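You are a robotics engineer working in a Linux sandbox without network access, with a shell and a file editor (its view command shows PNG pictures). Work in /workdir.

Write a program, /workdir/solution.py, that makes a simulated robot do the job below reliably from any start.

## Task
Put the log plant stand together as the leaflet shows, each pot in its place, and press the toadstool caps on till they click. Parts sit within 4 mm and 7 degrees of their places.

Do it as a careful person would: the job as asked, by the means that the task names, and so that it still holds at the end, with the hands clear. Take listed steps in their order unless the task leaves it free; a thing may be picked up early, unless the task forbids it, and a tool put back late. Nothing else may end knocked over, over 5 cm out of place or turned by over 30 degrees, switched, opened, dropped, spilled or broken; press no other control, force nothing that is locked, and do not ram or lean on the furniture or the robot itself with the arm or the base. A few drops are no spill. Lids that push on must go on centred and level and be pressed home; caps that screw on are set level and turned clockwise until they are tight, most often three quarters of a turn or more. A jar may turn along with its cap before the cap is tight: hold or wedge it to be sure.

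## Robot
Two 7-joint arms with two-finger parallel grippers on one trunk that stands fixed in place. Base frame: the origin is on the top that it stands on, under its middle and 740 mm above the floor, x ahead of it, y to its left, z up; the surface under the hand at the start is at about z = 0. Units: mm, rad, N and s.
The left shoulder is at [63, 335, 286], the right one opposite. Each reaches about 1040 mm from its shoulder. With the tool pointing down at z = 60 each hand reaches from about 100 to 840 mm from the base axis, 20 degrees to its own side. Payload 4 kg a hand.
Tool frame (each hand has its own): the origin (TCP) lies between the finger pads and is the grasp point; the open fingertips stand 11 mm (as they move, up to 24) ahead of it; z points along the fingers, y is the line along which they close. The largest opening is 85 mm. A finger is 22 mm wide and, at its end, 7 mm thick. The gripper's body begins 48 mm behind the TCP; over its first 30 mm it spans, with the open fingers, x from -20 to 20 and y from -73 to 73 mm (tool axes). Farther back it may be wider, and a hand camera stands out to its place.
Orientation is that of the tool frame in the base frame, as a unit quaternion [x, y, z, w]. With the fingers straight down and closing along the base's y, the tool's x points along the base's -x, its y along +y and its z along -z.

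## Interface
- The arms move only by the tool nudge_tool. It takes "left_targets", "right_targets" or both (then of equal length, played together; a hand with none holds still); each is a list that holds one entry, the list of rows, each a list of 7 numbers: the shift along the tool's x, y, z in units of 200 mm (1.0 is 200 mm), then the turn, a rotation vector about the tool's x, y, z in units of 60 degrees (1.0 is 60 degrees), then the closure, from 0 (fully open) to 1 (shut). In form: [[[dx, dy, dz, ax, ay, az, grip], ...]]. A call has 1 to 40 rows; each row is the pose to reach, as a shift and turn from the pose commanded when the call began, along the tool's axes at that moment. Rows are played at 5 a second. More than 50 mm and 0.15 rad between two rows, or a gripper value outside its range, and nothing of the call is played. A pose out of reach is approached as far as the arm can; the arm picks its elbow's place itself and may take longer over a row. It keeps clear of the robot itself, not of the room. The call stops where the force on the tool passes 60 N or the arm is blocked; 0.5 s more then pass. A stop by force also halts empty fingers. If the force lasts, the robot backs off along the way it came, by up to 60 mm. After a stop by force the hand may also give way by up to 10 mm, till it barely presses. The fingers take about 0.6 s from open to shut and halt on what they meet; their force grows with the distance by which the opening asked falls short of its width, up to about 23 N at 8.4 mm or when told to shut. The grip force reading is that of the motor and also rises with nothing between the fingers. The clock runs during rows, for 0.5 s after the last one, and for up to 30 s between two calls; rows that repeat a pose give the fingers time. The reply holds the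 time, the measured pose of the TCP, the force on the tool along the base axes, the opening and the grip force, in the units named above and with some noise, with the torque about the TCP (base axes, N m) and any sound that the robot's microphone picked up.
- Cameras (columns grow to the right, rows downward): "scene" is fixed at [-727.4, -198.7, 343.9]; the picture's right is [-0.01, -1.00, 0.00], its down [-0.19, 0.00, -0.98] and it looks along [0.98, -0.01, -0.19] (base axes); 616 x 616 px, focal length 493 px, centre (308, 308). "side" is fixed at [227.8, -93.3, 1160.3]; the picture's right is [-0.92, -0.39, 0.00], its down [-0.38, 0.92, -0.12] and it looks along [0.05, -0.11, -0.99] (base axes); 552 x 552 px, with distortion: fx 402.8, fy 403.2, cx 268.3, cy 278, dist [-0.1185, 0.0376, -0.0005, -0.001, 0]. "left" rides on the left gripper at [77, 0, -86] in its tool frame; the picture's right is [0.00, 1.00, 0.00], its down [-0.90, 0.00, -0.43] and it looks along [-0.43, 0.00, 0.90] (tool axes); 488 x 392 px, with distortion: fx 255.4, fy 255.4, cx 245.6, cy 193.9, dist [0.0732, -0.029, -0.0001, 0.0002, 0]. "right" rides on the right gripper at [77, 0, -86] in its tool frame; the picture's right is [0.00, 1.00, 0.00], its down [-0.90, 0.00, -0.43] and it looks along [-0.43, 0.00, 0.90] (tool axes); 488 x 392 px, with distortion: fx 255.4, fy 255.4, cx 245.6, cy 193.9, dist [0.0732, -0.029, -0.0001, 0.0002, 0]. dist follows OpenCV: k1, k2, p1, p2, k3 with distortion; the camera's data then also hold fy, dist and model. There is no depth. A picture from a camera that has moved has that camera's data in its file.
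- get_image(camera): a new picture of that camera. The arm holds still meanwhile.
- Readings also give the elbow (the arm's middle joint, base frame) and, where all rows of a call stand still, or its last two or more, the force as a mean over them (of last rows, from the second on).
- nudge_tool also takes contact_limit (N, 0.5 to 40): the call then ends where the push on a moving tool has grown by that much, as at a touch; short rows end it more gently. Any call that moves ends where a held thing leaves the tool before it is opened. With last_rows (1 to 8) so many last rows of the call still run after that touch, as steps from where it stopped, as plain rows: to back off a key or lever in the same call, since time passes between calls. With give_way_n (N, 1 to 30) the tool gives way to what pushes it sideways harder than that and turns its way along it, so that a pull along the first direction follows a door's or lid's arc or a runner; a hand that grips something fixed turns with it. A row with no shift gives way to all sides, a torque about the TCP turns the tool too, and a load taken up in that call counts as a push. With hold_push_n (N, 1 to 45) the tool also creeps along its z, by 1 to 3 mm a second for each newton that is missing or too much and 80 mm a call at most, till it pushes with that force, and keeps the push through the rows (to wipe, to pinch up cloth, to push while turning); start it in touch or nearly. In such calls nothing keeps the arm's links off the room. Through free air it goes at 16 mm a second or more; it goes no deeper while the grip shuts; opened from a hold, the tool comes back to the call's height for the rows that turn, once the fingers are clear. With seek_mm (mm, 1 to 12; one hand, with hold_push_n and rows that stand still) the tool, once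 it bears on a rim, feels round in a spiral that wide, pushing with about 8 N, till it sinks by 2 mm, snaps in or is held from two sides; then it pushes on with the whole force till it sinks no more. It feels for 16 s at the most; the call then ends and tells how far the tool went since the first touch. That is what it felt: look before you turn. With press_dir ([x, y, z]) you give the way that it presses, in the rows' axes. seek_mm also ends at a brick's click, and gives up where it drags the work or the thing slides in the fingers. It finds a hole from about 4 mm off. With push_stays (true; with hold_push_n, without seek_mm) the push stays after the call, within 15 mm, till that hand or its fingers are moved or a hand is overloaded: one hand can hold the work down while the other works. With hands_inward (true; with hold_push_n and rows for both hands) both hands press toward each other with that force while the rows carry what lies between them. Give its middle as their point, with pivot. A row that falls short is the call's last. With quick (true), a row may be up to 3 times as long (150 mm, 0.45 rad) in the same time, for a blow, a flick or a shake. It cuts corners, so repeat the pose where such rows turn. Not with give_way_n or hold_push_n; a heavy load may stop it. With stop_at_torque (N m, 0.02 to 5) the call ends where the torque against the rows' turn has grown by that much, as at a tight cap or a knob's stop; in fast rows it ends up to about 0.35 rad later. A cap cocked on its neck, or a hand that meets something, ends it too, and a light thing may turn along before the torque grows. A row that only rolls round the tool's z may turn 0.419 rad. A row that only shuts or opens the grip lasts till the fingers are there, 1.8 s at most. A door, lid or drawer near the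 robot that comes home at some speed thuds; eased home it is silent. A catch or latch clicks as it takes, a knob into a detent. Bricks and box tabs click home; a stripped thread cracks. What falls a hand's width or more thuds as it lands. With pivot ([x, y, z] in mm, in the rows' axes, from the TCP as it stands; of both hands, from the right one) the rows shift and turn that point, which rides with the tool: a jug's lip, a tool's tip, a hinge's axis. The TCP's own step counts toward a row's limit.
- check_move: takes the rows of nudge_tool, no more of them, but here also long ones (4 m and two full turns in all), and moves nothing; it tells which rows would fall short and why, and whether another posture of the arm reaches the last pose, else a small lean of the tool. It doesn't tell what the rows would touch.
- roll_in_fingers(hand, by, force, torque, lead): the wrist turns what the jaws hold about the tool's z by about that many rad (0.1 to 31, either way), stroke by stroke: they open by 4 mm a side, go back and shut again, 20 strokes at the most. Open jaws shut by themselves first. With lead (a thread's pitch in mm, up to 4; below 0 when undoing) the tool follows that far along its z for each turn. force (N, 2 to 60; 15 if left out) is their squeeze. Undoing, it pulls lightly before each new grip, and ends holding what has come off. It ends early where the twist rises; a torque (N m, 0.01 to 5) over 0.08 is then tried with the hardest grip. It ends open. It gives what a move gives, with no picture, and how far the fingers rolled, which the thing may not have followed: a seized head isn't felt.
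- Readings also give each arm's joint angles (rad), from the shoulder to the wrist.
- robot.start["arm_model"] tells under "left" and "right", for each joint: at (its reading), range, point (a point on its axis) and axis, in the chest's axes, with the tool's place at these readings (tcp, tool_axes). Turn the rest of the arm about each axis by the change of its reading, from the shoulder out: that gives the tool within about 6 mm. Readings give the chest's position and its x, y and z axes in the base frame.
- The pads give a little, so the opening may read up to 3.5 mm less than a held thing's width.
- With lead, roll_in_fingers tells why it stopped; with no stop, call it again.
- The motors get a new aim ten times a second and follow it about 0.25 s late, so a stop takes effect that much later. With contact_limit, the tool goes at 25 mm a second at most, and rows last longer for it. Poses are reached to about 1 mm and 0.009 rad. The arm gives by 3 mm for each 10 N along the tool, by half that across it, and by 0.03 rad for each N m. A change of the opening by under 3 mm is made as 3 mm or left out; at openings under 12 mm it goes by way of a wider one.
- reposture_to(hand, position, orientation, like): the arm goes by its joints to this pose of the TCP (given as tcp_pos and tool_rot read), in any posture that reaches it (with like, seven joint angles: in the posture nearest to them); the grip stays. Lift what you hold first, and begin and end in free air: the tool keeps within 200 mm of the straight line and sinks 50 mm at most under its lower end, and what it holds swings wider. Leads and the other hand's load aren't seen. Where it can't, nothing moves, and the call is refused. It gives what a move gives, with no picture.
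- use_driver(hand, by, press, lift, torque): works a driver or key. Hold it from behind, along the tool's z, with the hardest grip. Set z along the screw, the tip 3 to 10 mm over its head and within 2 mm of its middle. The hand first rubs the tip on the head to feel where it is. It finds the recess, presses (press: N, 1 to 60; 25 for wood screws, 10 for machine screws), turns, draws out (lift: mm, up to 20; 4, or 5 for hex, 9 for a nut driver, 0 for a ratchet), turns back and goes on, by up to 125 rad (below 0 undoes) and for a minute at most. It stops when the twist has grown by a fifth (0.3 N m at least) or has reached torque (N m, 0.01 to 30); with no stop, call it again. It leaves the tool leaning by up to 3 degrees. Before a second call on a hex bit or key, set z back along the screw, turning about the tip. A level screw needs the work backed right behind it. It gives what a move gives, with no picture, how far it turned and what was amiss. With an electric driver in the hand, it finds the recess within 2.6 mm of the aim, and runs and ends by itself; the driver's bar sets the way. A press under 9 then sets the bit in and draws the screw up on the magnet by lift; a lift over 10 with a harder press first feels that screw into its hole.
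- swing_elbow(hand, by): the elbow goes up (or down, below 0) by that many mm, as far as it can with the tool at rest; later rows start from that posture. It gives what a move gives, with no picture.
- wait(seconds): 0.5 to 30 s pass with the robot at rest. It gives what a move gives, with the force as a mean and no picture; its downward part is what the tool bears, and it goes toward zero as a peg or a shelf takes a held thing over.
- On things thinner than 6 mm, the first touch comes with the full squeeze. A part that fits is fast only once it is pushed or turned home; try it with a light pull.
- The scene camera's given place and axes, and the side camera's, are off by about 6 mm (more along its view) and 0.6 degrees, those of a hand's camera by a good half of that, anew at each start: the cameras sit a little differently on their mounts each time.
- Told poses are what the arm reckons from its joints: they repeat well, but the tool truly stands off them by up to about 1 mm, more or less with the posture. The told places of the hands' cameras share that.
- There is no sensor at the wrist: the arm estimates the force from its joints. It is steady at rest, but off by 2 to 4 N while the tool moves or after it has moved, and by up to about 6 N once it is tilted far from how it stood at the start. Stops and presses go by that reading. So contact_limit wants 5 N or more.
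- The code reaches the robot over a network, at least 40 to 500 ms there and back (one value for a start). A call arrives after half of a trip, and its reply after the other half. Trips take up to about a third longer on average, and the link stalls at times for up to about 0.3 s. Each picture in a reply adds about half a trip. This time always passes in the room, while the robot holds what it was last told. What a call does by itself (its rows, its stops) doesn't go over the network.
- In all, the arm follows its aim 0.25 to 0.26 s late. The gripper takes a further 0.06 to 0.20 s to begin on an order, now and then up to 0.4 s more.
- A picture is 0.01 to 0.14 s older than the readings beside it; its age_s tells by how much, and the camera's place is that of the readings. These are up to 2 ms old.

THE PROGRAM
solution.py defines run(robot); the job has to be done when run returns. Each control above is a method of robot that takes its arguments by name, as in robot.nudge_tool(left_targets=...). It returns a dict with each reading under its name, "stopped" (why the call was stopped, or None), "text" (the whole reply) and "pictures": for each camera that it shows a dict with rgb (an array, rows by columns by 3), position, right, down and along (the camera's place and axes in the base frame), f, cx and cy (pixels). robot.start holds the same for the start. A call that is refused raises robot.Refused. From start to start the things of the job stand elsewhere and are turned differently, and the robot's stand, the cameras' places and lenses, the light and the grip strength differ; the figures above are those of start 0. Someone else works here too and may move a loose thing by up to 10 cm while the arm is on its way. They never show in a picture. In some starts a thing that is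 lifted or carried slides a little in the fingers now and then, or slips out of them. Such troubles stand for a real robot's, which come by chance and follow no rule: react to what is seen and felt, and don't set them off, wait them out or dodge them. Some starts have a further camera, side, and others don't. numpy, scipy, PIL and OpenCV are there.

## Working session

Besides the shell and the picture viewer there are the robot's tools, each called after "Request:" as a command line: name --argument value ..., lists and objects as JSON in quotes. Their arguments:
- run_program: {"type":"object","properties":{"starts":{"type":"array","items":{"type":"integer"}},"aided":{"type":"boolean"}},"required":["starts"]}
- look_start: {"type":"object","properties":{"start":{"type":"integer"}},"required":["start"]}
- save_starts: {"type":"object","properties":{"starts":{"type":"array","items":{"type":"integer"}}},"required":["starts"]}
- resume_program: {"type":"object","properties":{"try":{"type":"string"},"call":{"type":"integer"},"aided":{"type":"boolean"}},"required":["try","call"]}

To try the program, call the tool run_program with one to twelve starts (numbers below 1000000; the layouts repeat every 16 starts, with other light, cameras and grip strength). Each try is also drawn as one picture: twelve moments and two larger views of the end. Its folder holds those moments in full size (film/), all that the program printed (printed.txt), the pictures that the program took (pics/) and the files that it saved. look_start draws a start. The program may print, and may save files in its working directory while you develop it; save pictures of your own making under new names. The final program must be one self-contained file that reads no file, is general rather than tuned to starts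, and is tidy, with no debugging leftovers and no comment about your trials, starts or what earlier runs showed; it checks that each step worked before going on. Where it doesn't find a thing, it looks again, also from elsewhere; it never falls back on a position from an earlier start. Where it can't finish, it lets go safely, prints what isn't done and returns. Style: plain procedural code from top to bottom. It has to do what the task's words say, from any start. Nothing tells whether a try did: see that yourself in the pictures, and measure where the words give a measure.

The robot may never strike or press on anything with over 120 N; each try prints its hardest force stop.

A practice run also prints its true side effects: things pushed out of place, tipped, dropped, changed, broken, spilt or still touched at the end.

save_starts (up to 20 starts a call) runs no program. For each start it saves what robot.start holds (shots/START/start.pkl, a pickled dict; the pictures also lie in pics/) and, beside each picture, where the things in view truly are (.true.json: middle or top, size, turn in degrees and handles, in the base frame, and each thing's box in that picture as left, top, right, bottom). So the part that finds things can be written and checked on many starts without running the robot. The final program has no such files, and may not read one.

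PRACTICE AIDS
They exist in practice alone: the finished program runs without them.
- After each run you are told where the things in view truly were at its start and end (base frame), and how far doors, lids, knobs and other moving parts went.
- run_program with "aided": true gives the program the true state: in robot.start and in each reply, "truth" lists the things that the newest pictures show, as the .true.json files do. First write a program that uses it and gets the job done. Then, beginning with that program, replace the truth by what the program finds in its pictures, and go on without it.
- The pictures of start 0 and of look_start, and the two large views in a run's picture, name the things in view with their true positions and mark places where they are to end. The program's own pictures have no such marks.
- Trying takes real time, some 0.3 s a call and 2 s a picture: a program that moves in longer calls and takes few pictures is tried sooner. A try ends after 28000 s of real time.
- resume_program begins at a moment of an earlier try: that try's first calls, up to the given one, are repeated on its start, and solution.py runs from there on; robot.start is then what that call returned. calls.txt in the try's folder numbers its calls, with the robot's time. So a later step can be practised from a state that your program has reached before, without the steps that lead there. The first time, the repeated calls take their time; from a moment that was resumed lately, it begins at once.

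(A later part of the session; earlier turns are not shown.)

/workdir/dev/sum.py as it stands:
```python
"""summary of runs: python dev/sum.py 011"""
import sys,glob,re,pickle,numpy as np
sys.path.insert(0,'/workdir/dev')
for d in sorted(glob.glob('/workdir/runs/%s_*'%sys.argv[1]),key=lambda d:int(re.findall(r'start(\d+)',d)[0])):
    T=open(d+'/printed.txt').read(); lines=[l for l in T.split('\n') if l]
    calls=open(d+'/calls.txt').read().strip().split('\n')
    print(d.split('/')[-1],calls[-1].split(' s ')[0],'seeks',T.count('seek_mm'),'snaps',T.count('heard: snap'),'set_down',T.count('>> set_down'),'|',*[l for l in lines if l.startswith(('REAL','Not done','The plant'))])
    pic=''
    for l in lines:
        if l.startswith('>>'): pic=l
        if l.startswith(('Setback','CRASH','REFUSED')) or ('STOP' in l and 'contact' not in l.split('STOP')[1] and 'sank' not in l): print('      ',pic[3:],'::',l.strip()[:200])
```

Request:
run_program --starts '[2,3,4,5,6,7,8,9,10,11]' --aided true

```text
start 2: the program ran to its end; ended at 733 s after 532 calls; force stops 0; side effects: none; picture: runs/011_start2/film.png
truly, at the start (base frame, mm): trunk slab middle [299.0, -151.0, 22.0], turned -42.0 degrees; tall log middle [180.0, 169.0, 60.0], turned 109.0 degrees; log saucer middle [299.0, -392.0, 11.0], turned -98.0 degrees; orange pot middle [614.0, -148.0, 25.0], turned 164.0 degrees; medium log middle [78.0, 203.0, 42.0], turned -113.0 degrees; log saucer middle [479.0, -237.0, 11.0], turned -132.0 degrees; white pot middle [725.0, -217.0, 25.0], turned -168.0 degrees; short log middle [55.0, 74.0, 25.0], turned -157.0 degrees; log saucer middle [461.0, -389.0, 11.0], turned -99.0 degrees; blue pot middle [609.0, -368.0, 25.0], turned 151.0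 degrees; toadstool stalk middle [183.0, 40.0, 22.0], turned -47.0 degrees; toadstool stalk middle [451.0, -70.0, 22.0], turned -138.0 degrees; toadstool cap middle [221.0, -315.0, 10.0], turned -88.0 degrees; toadstool cap middle [116.0, -188.0, 10.0], turned 138.0 degrees; plant stand leaflet middle [472.0, 123.0, 133.0], turned -44.0 degrees
truly, at the end (base frame, mm): trunk slab middle [257.0, -101.0, 22.0], turned -39.0 degrees; tall log middle [247.0, -43.0, 87.0], turned 94.0 degrees; log saucer middle [247.0, -43.0, 148.0], turned -8.0 degrees; orange pot middle [247.0, -43.0, 176.0], turned -136.0 degrees; medium log middle [313.0, -109.0, 69.0], turned 82.0 degrees; log saucer middle [226.0, -132.0, 78.0], turned -177.0 degrees; white pot middle [314.0, -108.0, 141.0], turned -109.0 degrees; short log middle [226.0, -132.0, 52.0], turned -127.0 degrees; log saucer middle [314.0, -109.0, 113.0], turned -39.0 degrees; blue pot middle [226.0, -133.0, 106.0], turned -102.0 degrees; toadstool stalk middle [284.0, -180.0, 49.0], turned -31.0 degrees; toadstool stalk middle [175.0, -67.0, 49.0], turned -167.0 degrees; toadstool cap middle [284.0, -180.0, 73.0], turned -118.0 degrees; toadstool cap middle [175.0, -67.0, 74.0], turned 108.0 degrees; plant stand leaflet middle [472.0, 123.0, 133.0], turned -44.0 degrees

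start 3: the program ran to its end; ended at 556 s after 412 calls; force stops 0; side effects: none; picture: runs/011_start3/film.png
truly, at the start (base frame, mm): trunk slab middle [276.0, -90.0, 22.0], turned -41.0 degrees; tall log middle [72.0, 143.0, 60.0], turned -151.0 degrees; log saucer middle [391.0, -241.0, 11.0], turned 128.0 degrees; orange pot middle [387.0, 6.0, 25.0], turned 65.0 degrees; medium log middle [-52.0, 200.0, 42.0], turned -9.0 degrees; log saucer middle [162.0, -194.0, 11.0], turned -56.0 degrees; white pot middle [499.0, -160.0, 25.0], turned 85.0 degrees; short log middle [186.0, 67.0, 25.0], turned 102.0 degrees; log saucer middle [605.0, -384.0, 11.0], turned 132.0 degrees; blue pot middle [409.0, -359.0, 25.0], turned -47.0 degrees; toadstool stalk middle [516.0, -225.0, 22.0], turned 144.0 degrees; toadstool stalk middle [264.0, 180.0, 22.0], turned 96.0 degrees; toadstool cap middle [219.0, 141.0, 10.0], turned 38.0 degrees; toadstool cap middle [66.0, -91.0, 10.0], turned 28.0 degrees; plant stand leaflet middle [521.0, 82.0, 133.0], turned -46.0 degrees
truly, at the end (base frame, mm): trunk slab middle [276.0, -90.0, 22.0], turned -41.0 degrees; tall log middle [268.0, -32.0, 87.0], turned 165.0 degrees; log saucer middle [244.0, -120.0, 78.0], turned 98.0 degrees; orange pot middle [268.0, -32.0, 176.0], turned 80.0 degrees; medium log middle [333.0, -99.0, 69.0], turned -130.0 degrees; log saucer middle [268.0, -32.0, 148.0], turned -71.0 degrees; white pot middle [334.0, -99.0, 141.0], turned 100.0 degrees; short log middle [244.0, -120.0, 52.0], turned 116.0 degrees; log saucer middle [333.0, -100.0, 113.0], turned -168.0 degrees; blue pot middle [244.0, -120.0, 106.0], turned -1.0 degrees; toadstool stalk middle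 [195.0, -53.0, 49.0], turned -142.0 degrees; toadstool stalk middle [300.0, -170.0, 49.0], turned -26.0 degrees; toadstool cap middle [196.0, -53.0, 74.0], turned 38.0 degrees; toadstool cap middle [300.0, -170.0, 73.0], turned 76.0 degrees; plant stand leaflet middle [521.0, 82.0, 133.0], turned -46.0 degrees; medium cork ring middle [-120.0, 226.0, 8.0], turned -45.0 degrees

start 4: the program ran to its end; ended at 815 s after 459 calls; force stops 0; side effects: none; picture: runs/011_start4/film.png
truly, at the start (base frame, mm): trunk slab middle [293.0, -120.0, 22.0], turned -45.0 degrees; tall log middle [128.0, -231.0, 60.0], turned 164.0 degrees; log saucer middle [281.0, -335.0, 11.0], turned 112.0 degrees; orange pot middle [231.0, -255.0, 25.0], turned 69.0 degrees; medium log middle [235.0, 174.0, 42.0], turned -32.0 degrees; log saucer middle [547.0, -425.0, 11.0], turned -139.0 degrees; white pot middle [682.0, -233.0, 25.0], turned 106.0 degrees; short log middle [247.0, 76.0, 25.0], turned -66.0 degrees; log saucer middle [514.0, -201.0, 11.0], turned 158.0 degrees; blue pot middle [613.0, -365.0, 25.0], turned 18.0 degrees; toadstool stalk middle [188.0, 2.0, 22.0], turned -139.0 degrees; toadstool stalk middle [311.0, 45.0, 22.0], turned 101.0 degrees; toadstool cap middle [117.0, 24.0, 10.0], turned -109.0 degrees; toadstool cap middle [353.0, 10.0, 10.0], turned 143.0 degrees; plant stand leaflet middle [505.0, 77.0, 133.0], turned -48.0 degrees
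truly, at the end (base frame, mm): trunk slab middle [293.0, -120.0, 22.0], turned -45.0 degrees; tall log middle [289.0, -61.0, 87.0], turned 165.0 degrees; log saucer middle [289.0, -61.0, 148.0], turned 127.0 degrees; orange pot middle [288.0, -62.0, 176.0], turned 85.0 degrees; medium log middle [349.0, -132.0, 69.0], turned -92.0 degrees; log saucer middle [349.0, -132.0, 113.0], turned -79.0 degrees; white pot middle [349.0, -132.0, 141.0], turned -102.0 degrees; short log middle [259.0, -148.0, 52.0], turned -67.0 degrees; log saucer middle [259.0, -148.0, 78.0], turned 158.0 degrees; blue pot middle [259.0, -148.0, 106.0], turned 108.0 degrees; toadstool stalk middle [214.0, -78.0, 49.0], turned -142.0 degrees; toadstool stalk middle [312.0, -200.0, 49.0], turned 85.0 degrees; toadstool cap middle [312.0, -200.0, 73.0], turned -33.0 degrees; toadstool cap middle [214.0, -78.0, 73.0], turned 128.0 degrees; plant stand leaflet middle [505.0, 77.0, 133.0], turned -48.0 degrees

start 5: the program ran to its end; ended at 865 s after 494 calls; force stops 0; side effects: none; picture: runs/011_start5/film.png
truly, at the start (base frame, mm): trunk slab middle [222.0, -190.0, 22.0], turned -45.0 degrees; tall log middle [110.0, -33.0, 60.0], turned -109.0 degrees; log saucer middle [274.0, -404.0, 11.0], turned -168.0 degrees; orange pot middle [431.0, -291.0, 25.0], turned 162.0 degrees; medium log middle [62.0, -236.0, 42.0], turned -28.0 degrees; log saucer middle [355.0, -342.0, 11.0], turned 98.0 degrees; white pot middle [630.0, -290.0, 25.0], turned 108.0 degrees; short log middle [167.0, 64.0, 25.0], turned -153.0 degrees; log saucer middle [520.0, -480.0, 11.0], turned 62.0 degrees; blue pot middle [528.0, -310.0, 25.0], turned -163.0 degrees; toadstool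 stalk middle [176.0, -346.0, 22.0], turned 19.0 degrees; toadstool stalk middle [358.0, -128.0, 22.0], turned -87.0 degrees; toadstool cap middle [48.0, 80.0, 10.0], turned 123.0 degrees; toadstool cap middle [119.0, 193.0, 10.0], turned 91.0 degrees; plant stand leaflet middle [420.0, 32.0, 133.0], turned -46.0 degrees
truly, at the end (base frame, mm): trunk slab middle [222.0, -190.0, 22.0], turned -45.0 degrees; tall log middle [218.0, -132.0, 87.0], turned -109.0 degrees; log saucer middle [219.0, -131.0, 148.0], turned -168.0 degrees; orange pot middle [218.0, -130.0, 176.0], turned -153.0 degrees; medium log middle [278.0, -202.0, 69.0], turned -28.0 degrees; log saucer middle [188.0, -219.0, 78.0], turned 53.0 degrees; white pot middle [278.0, -201.0, 141.0], turned 138.0 degrees; short log middle [188.0, -218.0, 52.0], turned -34.0 degrees; log saucer middle [279.0, -202.0, 113.0], turned 39.0 degrees; blue pot middle [189.0, -217.0, 106.0], turned -28.0 degrees; toadstool stalk middle [242.0, -271.0, 49.0], turned -11.0 degrees; toadstool stalk middle [144.0, -148.0, 49.0], turned -117.0 degrees; toadstool cap middle [242.0, -271.0, 73.0], turned 94.0 degrees; toadstool cap middle [144.0, -148.0, 73.0], turned -149.0 degrees; medium cork ring middle [-191.0, 156.0, 8.0], turned -45.0 degrees; two-way hub middle [-131.0, 244.0, 10.0], turned -45.0 degrees

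start 6: the program ran to its end; ended at 1380 s after 727 calls; force stops 0; side effects: none; picture: runs/011_start6/film.png
truly, at the start (base frame, mm): trunk slab middle [289.0, -276.0, 22.0], turned -139.0 degrees; tall log middle [239.0, -119.0, 60.0], turned -68.0 degrees; log saucer middle [465.0, -376.0, 11.0], turned 7.0 degrees; orange pot middle [509.0, -283.0, 25.0], turned -147.0 degrees; medium log middle [214.0, 53.0, 42.0], turned -41.0 degrees; log saucer middle [345.0, -489.0, 11.0], turned 173.0 degrees; white pot middle [248.0, -578.0, 25.0], turned -169.0 degrees; short log middle [67.0, -89.0, 25.0], turned -42.0 degrees; log saucer middle [589.0, -585.0, 11.0], turned 111.0 degrees; blue pot middle [576.0, -395.0, 25.0], turned -97.0 degrees; toadstool stalk middle [183.0, -28.0, 22.0], turned 40.0 degrees; toadstool stalk middle [344.0, -85.0, 22.0], turned 88.0 degrees; toadstool cap middle [93.0, 143.0, 10.0], turned -176.0 degrees; toadstool cap middle [146.0, -181.0, 10.0], turned -99.0 degrees; plant stand leaflet middle [505.0, -47.0, 133.0], turned -45.0 degrees
truly, at the end (base frame, mm): trunk slab middle [289.0, -276.0, 22.0], turned -139.0 degrees; tall log middle [348.0, -275.0, 87.0], turned -83.0 degrees; log saucer middle [273.0, -330.0, 113.0], turned 126.0 degrees; orange pot middle [347.0, -275.0, 176.0], turned -147.0 degrees; medium log middle [273.0, -331.0, 69.0], turned -26.0 degrees; log saucer middle [264.0, -239.0, 78.0], turned -124.0 degrees; white pot middle [273.0, -330.0, 141.0], turned -155.0 degrees; short log middle [264.0, -240.0, 52.0], turned 35.0 degrees; log saucer middle [348.0, -274.0, 148.0], turned 171.0 degrees; blue pot middle [263.0, -239.0, 106.0], turned -7.0 degrees; toadstool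 stalk middle [208.0, -290.0, 49.0], turned 175.0 degrees; toadstool stalk middle [337.0, -200.0, 49.0], turned 89.0 degrees; toadstool cap middle [123.0, 157.0, 10.0], turned 17.0 degrees; toadstool cap middle [337.0, -200.0, 73.0], turned -100.0 degrees; small cork ring middle [-240.0, 205.0, 8.0], turned -45.0 degrees; large cork ring middle [-180.0, 145.0, 8.0], turned -45.0 degrees

start 7: the program ran to its end; ended at 1167 s after 736 calls; force stops 0; side effects: none; picture: runs/011_start7/film.png
truly, at the start (base frame, mm): trunk slab middle [247.0, -142.0, 22.0], turned 33.0 degrees; tall log middle [239.0, 114.0, 60.0], turned 38.0 degrees; log saucer middle [356.0, -281.0, 11.0], turned -29.0 degrees; orange pot middle [488.0, -550.0, 25.0], turned -119.0 degrees; medium log middle [53.0, 172.0, 42.0], turned -141.0 degrees; log saucer middle [509.0, -182.0, 11.0], turned -78.0 degrees; white pot middle [519.0, -340.0, 25.0], turned -73.0 degrees; short log middle [107.0, 33.0, 25.0], turned -30.0 degrees; log saucer middle [659.0, -399.0, 11.0], turned -118.0 degrees; blue pot middle [659.0, -168.0, 25.0], turned 164.0 degrees; toadstool stalk middle [303.0, 83.0, 22.0], turned -137.0 degrees; toadstool stalk middle [119.0, 112.0, 22.0], turned -88.0 degrees; toadstool cap middle [100.0, -81.0, 10.0], turned 39.0 degrees; toadstool cap middle [175.0, 146.0, 10.0], turned -59.0 degrees; plant stand leaflet middle [497.0, 96.0, 133.0], turned -45.0 degrees
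truly, at the end (base frame, mm): trunk slab middle [164.0, -187.0, 22.0], turned 33.0 degrees; tall log middle [106.0, -179.0, 87.0], turned 97.0 degrees; log saucer middle [185.0, -226.0, 78.0], turned -104.0 degrees; orange pot middle [107.0, -178.0, 176.0], turned -100.0 degrees; medium log middle [189.0, -135.0, 69.0], turned 69.0 degrees; log saucer middle [189.0, -135.0, 113.0], turned -123.0 degrees; white pot middle [189.0, -134.0, 141.0], turned 2.0 degrees; short log middle [184.0, -226.0, 52.0], turned 14.0 degrees; log saucer middle [105.0, -179.0, 148.0], turned 47.0 degrees; blue pot middle [185.0, -226.0, 106.0], turned -102.0 degrees; toadstool stalk middle [107.0, -255.0, 49.0], turned 13.0 degrees; toadstool stalk middle [247.0, -186.0, 49.0], turned -73.0 degrees; toadstool cap middle [247.0, -186.0, 73.0], turned 70.0 degrees; toadstool cap middle [301.0, -440.0, 10.0], turned 135.0 degrees; medium cork ring middle [-120.0, 226.0, 8.0], turned -45.0 degrees; two-way hub middle [-60.0, 315.0, 10.0], turned -45.0 degrees

start 8: the program ran to its end; ended at 1643 s after 1121 calls; force stops 0; side effects: none; picture: runs/011_start8/film.png
truly, at the start (base frame, mm): trunk slab middle [306.0, -191.0, 22.0], turned -43.0 degrees; tall log middle [224.0, 171.0, 60.0], turned -75.0 degrees; log saucer middle [466.0, -347.0, 11.0], turned 12.0 degrees; orange pot middle [487.0, -164.0, 25.0], turned 167.0 degrees; medium log middle [83.0, 56.0, 42.0], turned -156.0 degrees; log saucer middle [602.0, -250.0, 11.0], turned -134.0 degrees; white pot middle [728.0, -358.0, 25.0], turned -92.0 degrees; short log middle [132.0, -14.0, 25.0], turned -10.0 degrees; log saucer middle [399.0, -539.0, 11.0], turned 115.0 degrees; blue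 pot middle [292.0, -428.0, 25.0], turned -77.0 degrees; toadstool stalk middle [69.0, 219.0, 22.0], turned 12.0 degrees; toadstool stalk middle [218.0, -35.0, 22.0], turned 60.0 degrees; toadstool cap middle [258.0, -348.0, 10.0], turned 100.0 degrees; toadstool cap middle [146.0, -124.0, 10.0], turned 51.0 degrees; plant stand leaflet middle [505.0, 24.0, 133.0], turned -45.0 degrees
truly, at the end (base frame, mm): trunk slab middle [306.0, -191.0, 22.0], turned -43.0 degrees; tall log middle [300.0, -132.0, 87.0], turned -120.0 degrees; log saucer middle [274.0, -220.0, 78.0], turned -33.0 degrees; orange pot middle [299.0, -133.0, 176.0], turned -179.0 degrees; medium log middle [363.0, -201.0, 69.0], turned 159.0 degrees; log saucer middle [300.0, -133.0, 148.0], turned -104.0 degrees; white pot middle [363.0, -201.0, 141.0], turned -62.0 degrees; short log middle [274.0, -220.0, 52.0], turned -40.0 degrees; log saucer middle [363.0, -201.0, 113.0], turned -170.0 degrees; blue pot middle [273.0, -220.0, 106.0], turned 13.0 degrees; toadstool stalk middle [329.0, -271.0, 49.0], turned 163.0 degrees; toadstool stalk middle [226.0, -152.0, 49.0], turned 62.0 degrees; toadstool cap middle [329.0, -271.0, 74.0], turned 100.0 degrees; toadstool cap middle [226.0, -152.0, 73.0], turned 66.0 degrees; plant stand leaflet middle [505.0, 24.0, 133.0], turned -45.0 degrees; small cork ring middle [-240.0, 276.0, 8.0], turned -45.0 degrees

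start 9: the program ran to its end; ended at 1629 s after 1062 calls; force stops 0; side effects: none; picture: runs/011_start9/film.png
truly, at the start (base frame, mm): trunk slab middle [348.0, -196.0, 22.0], turned -51.0 degrees; tall log middle [264.0, 61.0, 60.0], turned 132.0 degrees; log saucer middle [260.0, -413.0, 11.0], turned 54.0 degrees; orange pot middle [485.0, -357.0, 25.0], turned 180.0 degrees; medium log middle [98.0, 71.0, 42.0], turned -11.0 degrees; log saucer middle [529.0, -462.0, 11.0], turned 141.0 degrees; white pot middle [711.0, -423.0, 25.0], turned 61.0 degrees; short log middle [42.0, -130.0, 25.0], turned -154.0 degrees; log saucer middle [623.0, -582.0, 11.0], turned 179.0 degrees; blue pot middle [515.0, -272.0, 25.0], turned 28.0 degrees; toadstool stalk middle [191.0, -29.0, 22.0], turned 74.0 degrees; toadstool stalk middle [123.0, -76.0, 22.0], turned 62.0 degrees; toadstool cap middle [155.0, -218.0, 10.0], turned 7.0 degrees; toadstool cap middle [178.0, -94.0, 10.0], turned -126.0 degrees; plant stand leaflet middle [505.0, -47.0, 133.0], turned -45.0 degrees
truly, at the end (base frame, mm): trunk slab middle [348.0, -196.0, 22.0], turned -51.0 degrees; tall log middle [350.0, -137.0, 87.0], turned 117.0 degrees; log saucer middle [349.0, -137.0, 148.0], turned 10.0 degrees; orange pot middle [348.0, -136.0, 176.0], turned -150.0 degrees; medium log middle [402.0, -214.0, 69.0], turned -41.0 degrees; log saucer middle [310.0, -219.0, 78.0], turned 171.0 degrees; white pot middle [401.0, -214.0, 141.0], turned 120.0 degrees; short log middle [310.0, -219.0, 52.0], turned 86.0 degrees; log saucer middle [401.0, -214.0, 113.0], turned -122.0 degrees; blue pot middle [309.0, -219.0, 106.0], turned 42.0 degrees; toadstool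 stalk middle [275.0, -145.0, 49.0], turned 75.0 degrees; toadstool stalk middle [358.0, -278.0, 49.0], turned 77.0 degrees; toadstool cap middle [358.0, -278.0, 74.0], turned 64.0 degrees; toadstool cap middle [275.0, -145.0, 73.0], turned -111.0 degrees; plant stand leaflet middle [505.0, -47.0, 133.0], turned -45.0 degrees; large cork ring middle [-180.0, 145.0, 8.0], turned -45.0 degrees

start 10: the program ran to its end; ended at 1531 s after 977 calls; force stops 0; side effects: none; picture: runs/011_start10/film.png
truly, at the start (base frame, mm): trunk slab middle [322.0, -292.0, 22.0], turned -90.0 degrees; tall log middle [474.0, -190.0, 60.0], turned 8.0 degrees; log saucer middle [465.0, -319.0, 11.0], turned 26.0 degrees; orange pot middle [391.0, -475.0, 25.0], turned -146.0 degrees; medium log middle [169.0, -138.0, 42.0], turned 2.0 degrees; log saucer middle [475.0, -633.0, 11.0], turned -179.0 degrees; white pot middle [177.0, -320.0, 25.0], turned -135.0 degrees; short log middle [256.0, -17.0, 25.0], turned 51.0 degrees; log saucer middle [268.0, -661.0, 11.0], turned -98.0 degrees; blue pot middle [304.0, -751.0, 25.0], turned 131.0 degrees; toadstool stalk middle [236.0, -142.0, 22.0], turned 155.0 degrees; toadstool stalk middle [470.0, -101.0, 22.0], turned -17.0 degrees; toadstool cap middle [400.0, -3.0, 10.0], turned 136.0 degrees; toadstool cap middle [387.0, -128.0, 10.0], turned -17.0 degrees; plant stand leaflet middle [624.0, -290.0, 133.0], turned -90.0 degrees
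truly, at the end (base frame, mm): trunk slab middle [291.0, -271.0, 22.0], turned -91.0 degrees; tall log middle [331.0, -226.0, 87.0], turned -21.0 degrees; log saucer middle [247.0, -265.0, 78.0], turned -49.0 degrees; orange pot middle [330.0, -226.0, 176.0], turned -71.0 degrees; medium log middle [321.0, -319.0, 69.0], turned 92.0 degrees; log saucer middle [330.0, -227.0, 148.0], turned 148.0 degrees; white pot middle [177.0, -320.0, 25.0], turned -135.0 degrees; short log middle [248.0, -265.0, 52.0], turned 50.0 degrees; log saucer middle [321.0, -319.0, 113.0], turned -23.0 degrees; blue pot middle [247.0, -265.0, 106.0], turned 116.0 degrees; toadstool stalk middle [246.0, -340.0, 49.0], turned -99.0 degrees; toadstool stalk middle [268.0, -185.0, 49.0], turned -31.0 degrees; toadstool cap middle [246.0, -340.0, 73.0], turned -156.0 degrees; toadstool cap middle [268.0, -185.0, 73.0], turned -32.0 degrees; medium cork ring middle [275.0, 245.0, 8.0], turned -90.0 degrees; plant stand leaflet middle [624.0, -290.0, 133.0], turned -90.0 degrees

start 11: the program ran to its end; ended at 2282 s after 1276 calls; force stops 0; side effects: none; picture: runs/011_start11/film.png
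truly, at the start (base frame, mm): trunk slab middle [315.0, -92.0, 22.0], turned -105.0 degrees; tall log middle [266.0, 118.0, 60.0], turned 173.0 degrees; log saucer middle [252.0, -324.0, 11.0], turned -144.0 degrees; orange pot middle [644.0, -301.0, 25.0], turned -77.0 degrees; medium log middle [184.0, -253.0, 42.0], turned 109.0 degrees; log saucer middle [436.0, -438.0, 11.0], turned 98.0 degrees; white pot middle [428.0, -303.0, 25.0], turned 87.0 degrees; short log middle [274.0, 223.0, 25.0], turned -129.0 degrees; log saucer middle [554.0, -501.0, 11.0], turned -146.0 degrees; blue pot middle [549.0, -177.0, 25.0], turned -143.0 degrees; toadstool stalk middle [34.0, 78.0, 22.0], turned -104.0 degrees; toadstool stalk middle [162.0, 112.0, 22.0], turned -155.0 degrees; toadstool cap middle [53.0, -103.0, 10.0], turned 93.0 degrees; toadstool cap middle [139.0, -8.0, 10.0], turned -59.0 degrees; plant stand leaflet middle [505.0, 95.0, 133.0], turned -45.0 degrees
truly, at the end (base frame, mm): trunk slab middle [316.0, -92.0, 22.0], turned -105.0 degrees; tall log middle [364.0, -59.0, 87.0], turned 143.0 degrees; log saucer middle [364.0, -59.0, 148.0], turned -129.0 degrees; orange pot middle [363.0, -59.0, 176.0], turned -32.0 degrees; medium log middle [332.0, -146.0, 69.0], turned 124.0 degrees; log saucer middle [275.0, -75.0, 78.0], turned -157.0 degrees; white pot middle [333.0, -146.0, 141.0], turned 117.0 degrees; short log middle [274.0, -76.0, 52.0], turned 2.0 degrees; log saucer middle [333.0, -146.0, 113.0], turned -71.0 degrees; blue pot middle [276.0, -74.0, 106.0], turned -84.0 degrees; toadstool stalk middle [255.0, -148.0, 49.0], turned -89.0 degrees; toadstool stalk middle [314.0, -2.0, 49.0], turned 176.0 degrees; toadstool cap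 middle [255.0, -148.0, 73.0], turned -57.0 degrees; toadstool cap middle [314.0, -2.0, 74.0], turned -89.0 degrees; plant stand leaflet middle [505.0, 95.0, 133.0], turned -45.0 degrees
```

```bash
cd /workdir; python dev/sum.py 011
```

```text
011_start2 532 733.0 seeks 1 snaps 2 set_down 1 | The plant stand is put together. REAL 1026 CPU 43 pics 166 MB 269
       look_round pic 19 :: Setback: the views of the slab disagree
       fetch 10 ('blue pot', 'short', 81) pic 124 :: 424 nudge r 597.5 [607.8, -363.8, 136.9] F [-1.6, 0.1, -0.7] gap 11.0 2.3    STOP stopped in row 3 (right hand): the held thing left the tool
       set_down pic 128 :: Setback: the blue pot left the hand
011_start3 412 555.9 seeks 0 snaps 2 set_down 0 | The plant stand is put together. REAL 827 CPU 77 pics 132 MB 272
011_start4 459 814.9 seeks 1 snaps 2 set_down 0 | The plant stand is put together. REAL 1084 CPU 34 pics 146 MB 276
       fetch 11 ('white pot', 'medium', 116) pic 114 :: Setback: the white pot is not where it was
011_start5 494 864.7 seeks 0 snaps 2 set_down 0 | The plant stand is put together. REAL 1230 CPU 76 pics 149 MB 247
       press pic 52 :: Setback: no hand gets at the cap
       fetch 8 ('saucer', 'medium', 102) pic 94 :: Setback: the saucer is not where it was
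011_start6 727 1380.0 seeks 1 snaps 1 set_down 0 | Not done: cap (right peg) REAL 1986 CPU 188 pics 222 MB 286
       fetch 3 ('cap', 'right', 63) pic 47 :: 177 nudge l 367.8 [95.3, 135.3, 116.6] F [0.8, 0.4, -0.3] gap 0.0 23.8    STOP stopped in row 3 (left hand): the held thing left the tool
       fetch 3 ('cap', 'right', 63) pic 47 :: Setback: stopped in row 3 (left hand): the held thing left the tool; the commanded pose is now the measured one
       fetch 7 ('saucer', 'short', 67) pic 107 :: 361 nudge r 696.9 [349.7, -489.6, 114.9] F [-0.3, -0.7, 0.9] gap 1.9 1.8    STOP stopped in row 3 (right hand): the held thing left the tool
       fetch 7 ('saucer', 'short', 67) pic 107 :: Setback: stopped in row 3 (right hand): the held thing left the tool; the commanded pose is now the measured one
011_start7 736 1166.8 seeks 0 snaps 1 set_down 7 | Not done: cap (left peg) REAL 1634 CPU 80 pics 231 MB 273
       look_round pic 20 :: Setback: the views of the slab disagree
       seat 0 left pic 46 :: Setback: the stalk doesn't seem to sit on its seat
       seat 10 right pic 171 :: 564 repos r 900.8 [616.0, -148.1, 155.9] F [-0.6, -0.3, 2.3] gap 0.0 22.7 0.57  ['heard: thud'] STOP stopped (right hand): the held thing left the tool
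       seat 10 right pic 171 :: Setback: stopped (right hand): the held thing left the tool; the commanded pose is now the measured one
       seat 10 right pic 186 :: 608 repos r 974.4 [578.9, -128.8, 166.7] F [1.1, 0.4, 2.7] gap 0.0 19.4 0.45  ['heard: thud'] STOP stopped (right hand): the held thing left the tool
       seat 10 right pic 186 :: Setback: stopped (right hand): the held thing left the tool; the commanded pose is now the measured one
011_start8 1121 1643.0 seeks 0 snaps 2 set_down 0 | Not done: cap (right peg) REAL 2641 CPU 167 pics 289 MB 276
       press pic 56 :: Setback: the cap did not click
       press pic 68 :: Setback: the cap did not click
       press pic 80 :: Setback: the cap did not click
       press pic 92 :: Setback: the cap did not click
       press pic 104 :: Setback: the cap did not click
       press pic 116 :: Setback: the cap did not click
       press pic 128 :: Setback: the cap did not click
       press pic 140 :: Setback: the cap did not click
       press pic 152 :: Setback: the cap did not click
       press pic 164 :: Setback: the cap did not click
       press pic 176 :: Setback: the cap did not click
       press pic 188 :: Setback: the cap did not click
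       fetch 4 ('short log', 'short', 27) pic 200 :: Setback: the short log is not where it was
011_start9 1062 1629.1 seeks 0 snaps 2 set_down 0 | Not done: cap (right peg) REAL 2515 CPU 260 pics 302 MB 262
       fetch 3 ('cap', 'right', 63) pic 46 :: Setback: the cap is not where it was
       press pic 67 :: Setback: the cap did not click
       press pic 79 :: Setback: the cap did not click
       press pic 90 :: Setback: the cap did not click
       press pic 102 :: Setback: the cap did not click
       press pic 113 :: Setback: the cap did not click
       press pic 124 :: Setback: the cap did not click
       press pic 136 :: Setback: the cap did not click
       press pic 148 :: Setback: the cap did not click
       press pic 159 :: Setback: the cap did not click
       press pic 171 :: Setback: the cap did not click
       press pic 183 :: Setback: the cap did not click
       fetch 4 ('short log', 'short', 27) pic 195 :: Setback: no hand gets at the short log
       fetch 4 ('short log', 'short', 27) pic 206 :: Setback: no hand gets at the short log
       fetch 4 ('short log', 'short', 27) pic 216 :: Setback: no hand gets at the short log
011_start10 977 1530.7 seeks 0 snaps 2 set_down 0 | Not done: white pot (medium peg) REAL 1991 CPU 86 pics 335 MB 275
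       look_round pic 20 :: Setback: the views of the slab disagree
       fetch 3 ('cap', 'right', 63) pic 67 :: 250 nudge l 428.3 [399.9, -3.2, 114.7] F [0.0, -0.3, -0.5] gap 0.0 25.9    STOP stopped in row 3 (left hand): the held thing left the tool
       fetch 3 ('cap', 'right', 63) pic 67 :: Setback: stopped in row 3 (left hand): the held thing left the tool; the commanded pose is now the measured one
       seat 9 right pic 135 :: 443 repos r 679.0 [492.2, -457.6, 187.0] F [0.3, 2.4, 1.6] gap 0.0 28.1 0.15   STOP stopped (right hand): the held thing left the tool
       seat 9 right pic 135 :: Setback: stopped (right hand): the held thing left the tool; the commanded pose is now the measured one
       fetch 11 ('white pot', 'medium', 116) pic 162 :: Setback: no hand gets at the white pot
       fetch 11 ('white pot', 'medium', 116) pic 173 :: Setback: no hand gets at the white pot
       fetch 11 ('white pot', 'medium', 116) pic 184 :: Setback: no hand gets at the white pot
       fetch 11 ('white pot', 'medium', 116) pic 195 :: Setback: no hand gets at the white pot
       fetch 11 ('white pot', 'medium', 116) pic 206 :: Setback: no hand gets at the white pot
       fetch 11 ('white pot', 'medium', 116) pic 217 :: Setback: no hand gets at the white pot
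       fetch 11 ('white pot', 'medium', 116) pic 228 :: Setback: no hand gets at the white pot
       fetch 11 ('white pot', 'medium', 116) pic 239 :: Setback: no hand gets at the white pot
       fetch 11 ('white pot', 'medium', 116) pic 250 :: Setback: no hand gets at the white pot
       fetch 11 ('white pot', 'medium', 116) pic 261 :: Setback: no hand gets at the white pot
       fetch 11 ('white pot', 'medium', 116) pic 272 :: Setback: no hand gets at the white pot
       fetch 11 ('white pot', 'medium', 116) pic 283 :: Setback: no hand gets at the white pot
       fetch 11 ('white pot', 'medium', 116) pic 294 :: Setback: no hand gets at the white pot
       fetch 11 ('white pot', 'medium', 116) pic 305 :: Setback: no hand gets at the white pot
011_start11 1276 2282.0 seeks 0 snaps 2 set_down 7 | Not done: cap (left peg) REAL 3886 CPU 388 pics 369 MB 311
       press pic 47 :: Setback: the cap did not click
       press pic 59 :: Setback: the cap did not click
       press pic 71 :: Setback: the cap did not click
       press pic 83 :: Setback: the cap did not click
       press pic 95 :: Setback: the cap did not click
       press pic 106 :: Setback: the cap did not click
       press pic 118 :: Setback: the cap did not click
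       press pic 130 :: Setback: the cap did not click
       press pic 144 :: Setback: the cap did not click
       press pic 155 :: Setback: the cap did not click
       press pic 166 :: Setback: the cap did not click
       press pic 178 :: Setback: the cap did not click
       fetch 4 ('short log', 'short', 27) pic 198 :: 740 nudge r 1202.1 [274.1, 223.8, 128.6] F [0.6, -2.2, 1.5] gap 0.0 29.8    STOP stopped in row 3 (right hand): the held thing left the tool
       fetch 4 ('short log', 'short', 27) pic 198 :: Setback: stopped in row 3 (right hand): the held thing left the tool; the commanded pose is now the measured one
       fetch 4 ('short log', 'short', 27) pic 237 :: Setback: no hand gets at the short log
       set_down pic 255 :: Setback: there is no place to set the short log down
       set_down pic 259 :: Setback: there is no place to set the short log down
       set_down pic 263 :: Setback: there is no place to set the short log down
       set_down pic 267 :: Setback: there is no place to set the short log down
       set_down pic 271 :: Setback: there is no place to set the short log down
       fetch 5 ('medium log', 'medium', 27) pic 285 :: Setback: no hand gets at the medium log
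```

```bash
cd /workdir; wc -l src/*.py dev/*.py; ls runs
```

```text
   126 src/p0_head.py
   232 src/p1_arm.py
   193 src/p2_move.py
   141 src/p3a_view.py
   128 src/p3b_model.py
   126 src/p3c_room.py
    77 src/p3d_parts.py
   142 src/p4_plan.py
   209 src/p5_stock.py
   247 src/p6_job.py
    42 dev/aid.py
    39 dev/c1.py
    11 dev/c2.py
    22 dev/cal1.py
    33 dev/cal2.py
    11 dev/cal3.py
    12 dev/cal4.py
    24 dev/col1.py
    18 dev/common.py
    41 dev/data.py
    17 dev/dist.py
     7 dev/e1.py
    21 dev/e2.py
    18 dev/e3.py
    29 dev/e4.py
    53 dev/e5.py
    84 dev/e6.py
   104 dev/e7.py
    35 dev/exlib.py
    31 dev/f1.py
    40 dev/f2.py
    31 dev/f3.py
    29 dev/f4.py
    38 dev/feas.py
    26 dev/kin.py
    24 dev/l1.py
    20 dev/l2.py
    20 dev/l3.py
    13 dev/m1.py
    19 dev/mont.py
    12 dev/o1.py
    67 dev/o2.py
    13 dev/o3.py
    44 dev/o4.py
    33 dev/rp.py
    22 dev/s1.py
    17 dev/s2.py
    80 dev/spy.py
    11 dev/sum.py
     9 dev/v1.py
     5 dev/v2.py
    19 dev/world.py
    61 dev/xl.py
  2926 total
002_start0
003_start0
004_start0
005_start1
006_start10
007_start2
008_start2
008_start3
008_start4
009_start0
009_start1
009_start5
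009_start6
009_start7
009_start8
010_start0
010_start1
011_start10
011_start11
011_start2
011_start3
011_start4
011_start5
011_start6
011_start7
011_start8
011_start9
```

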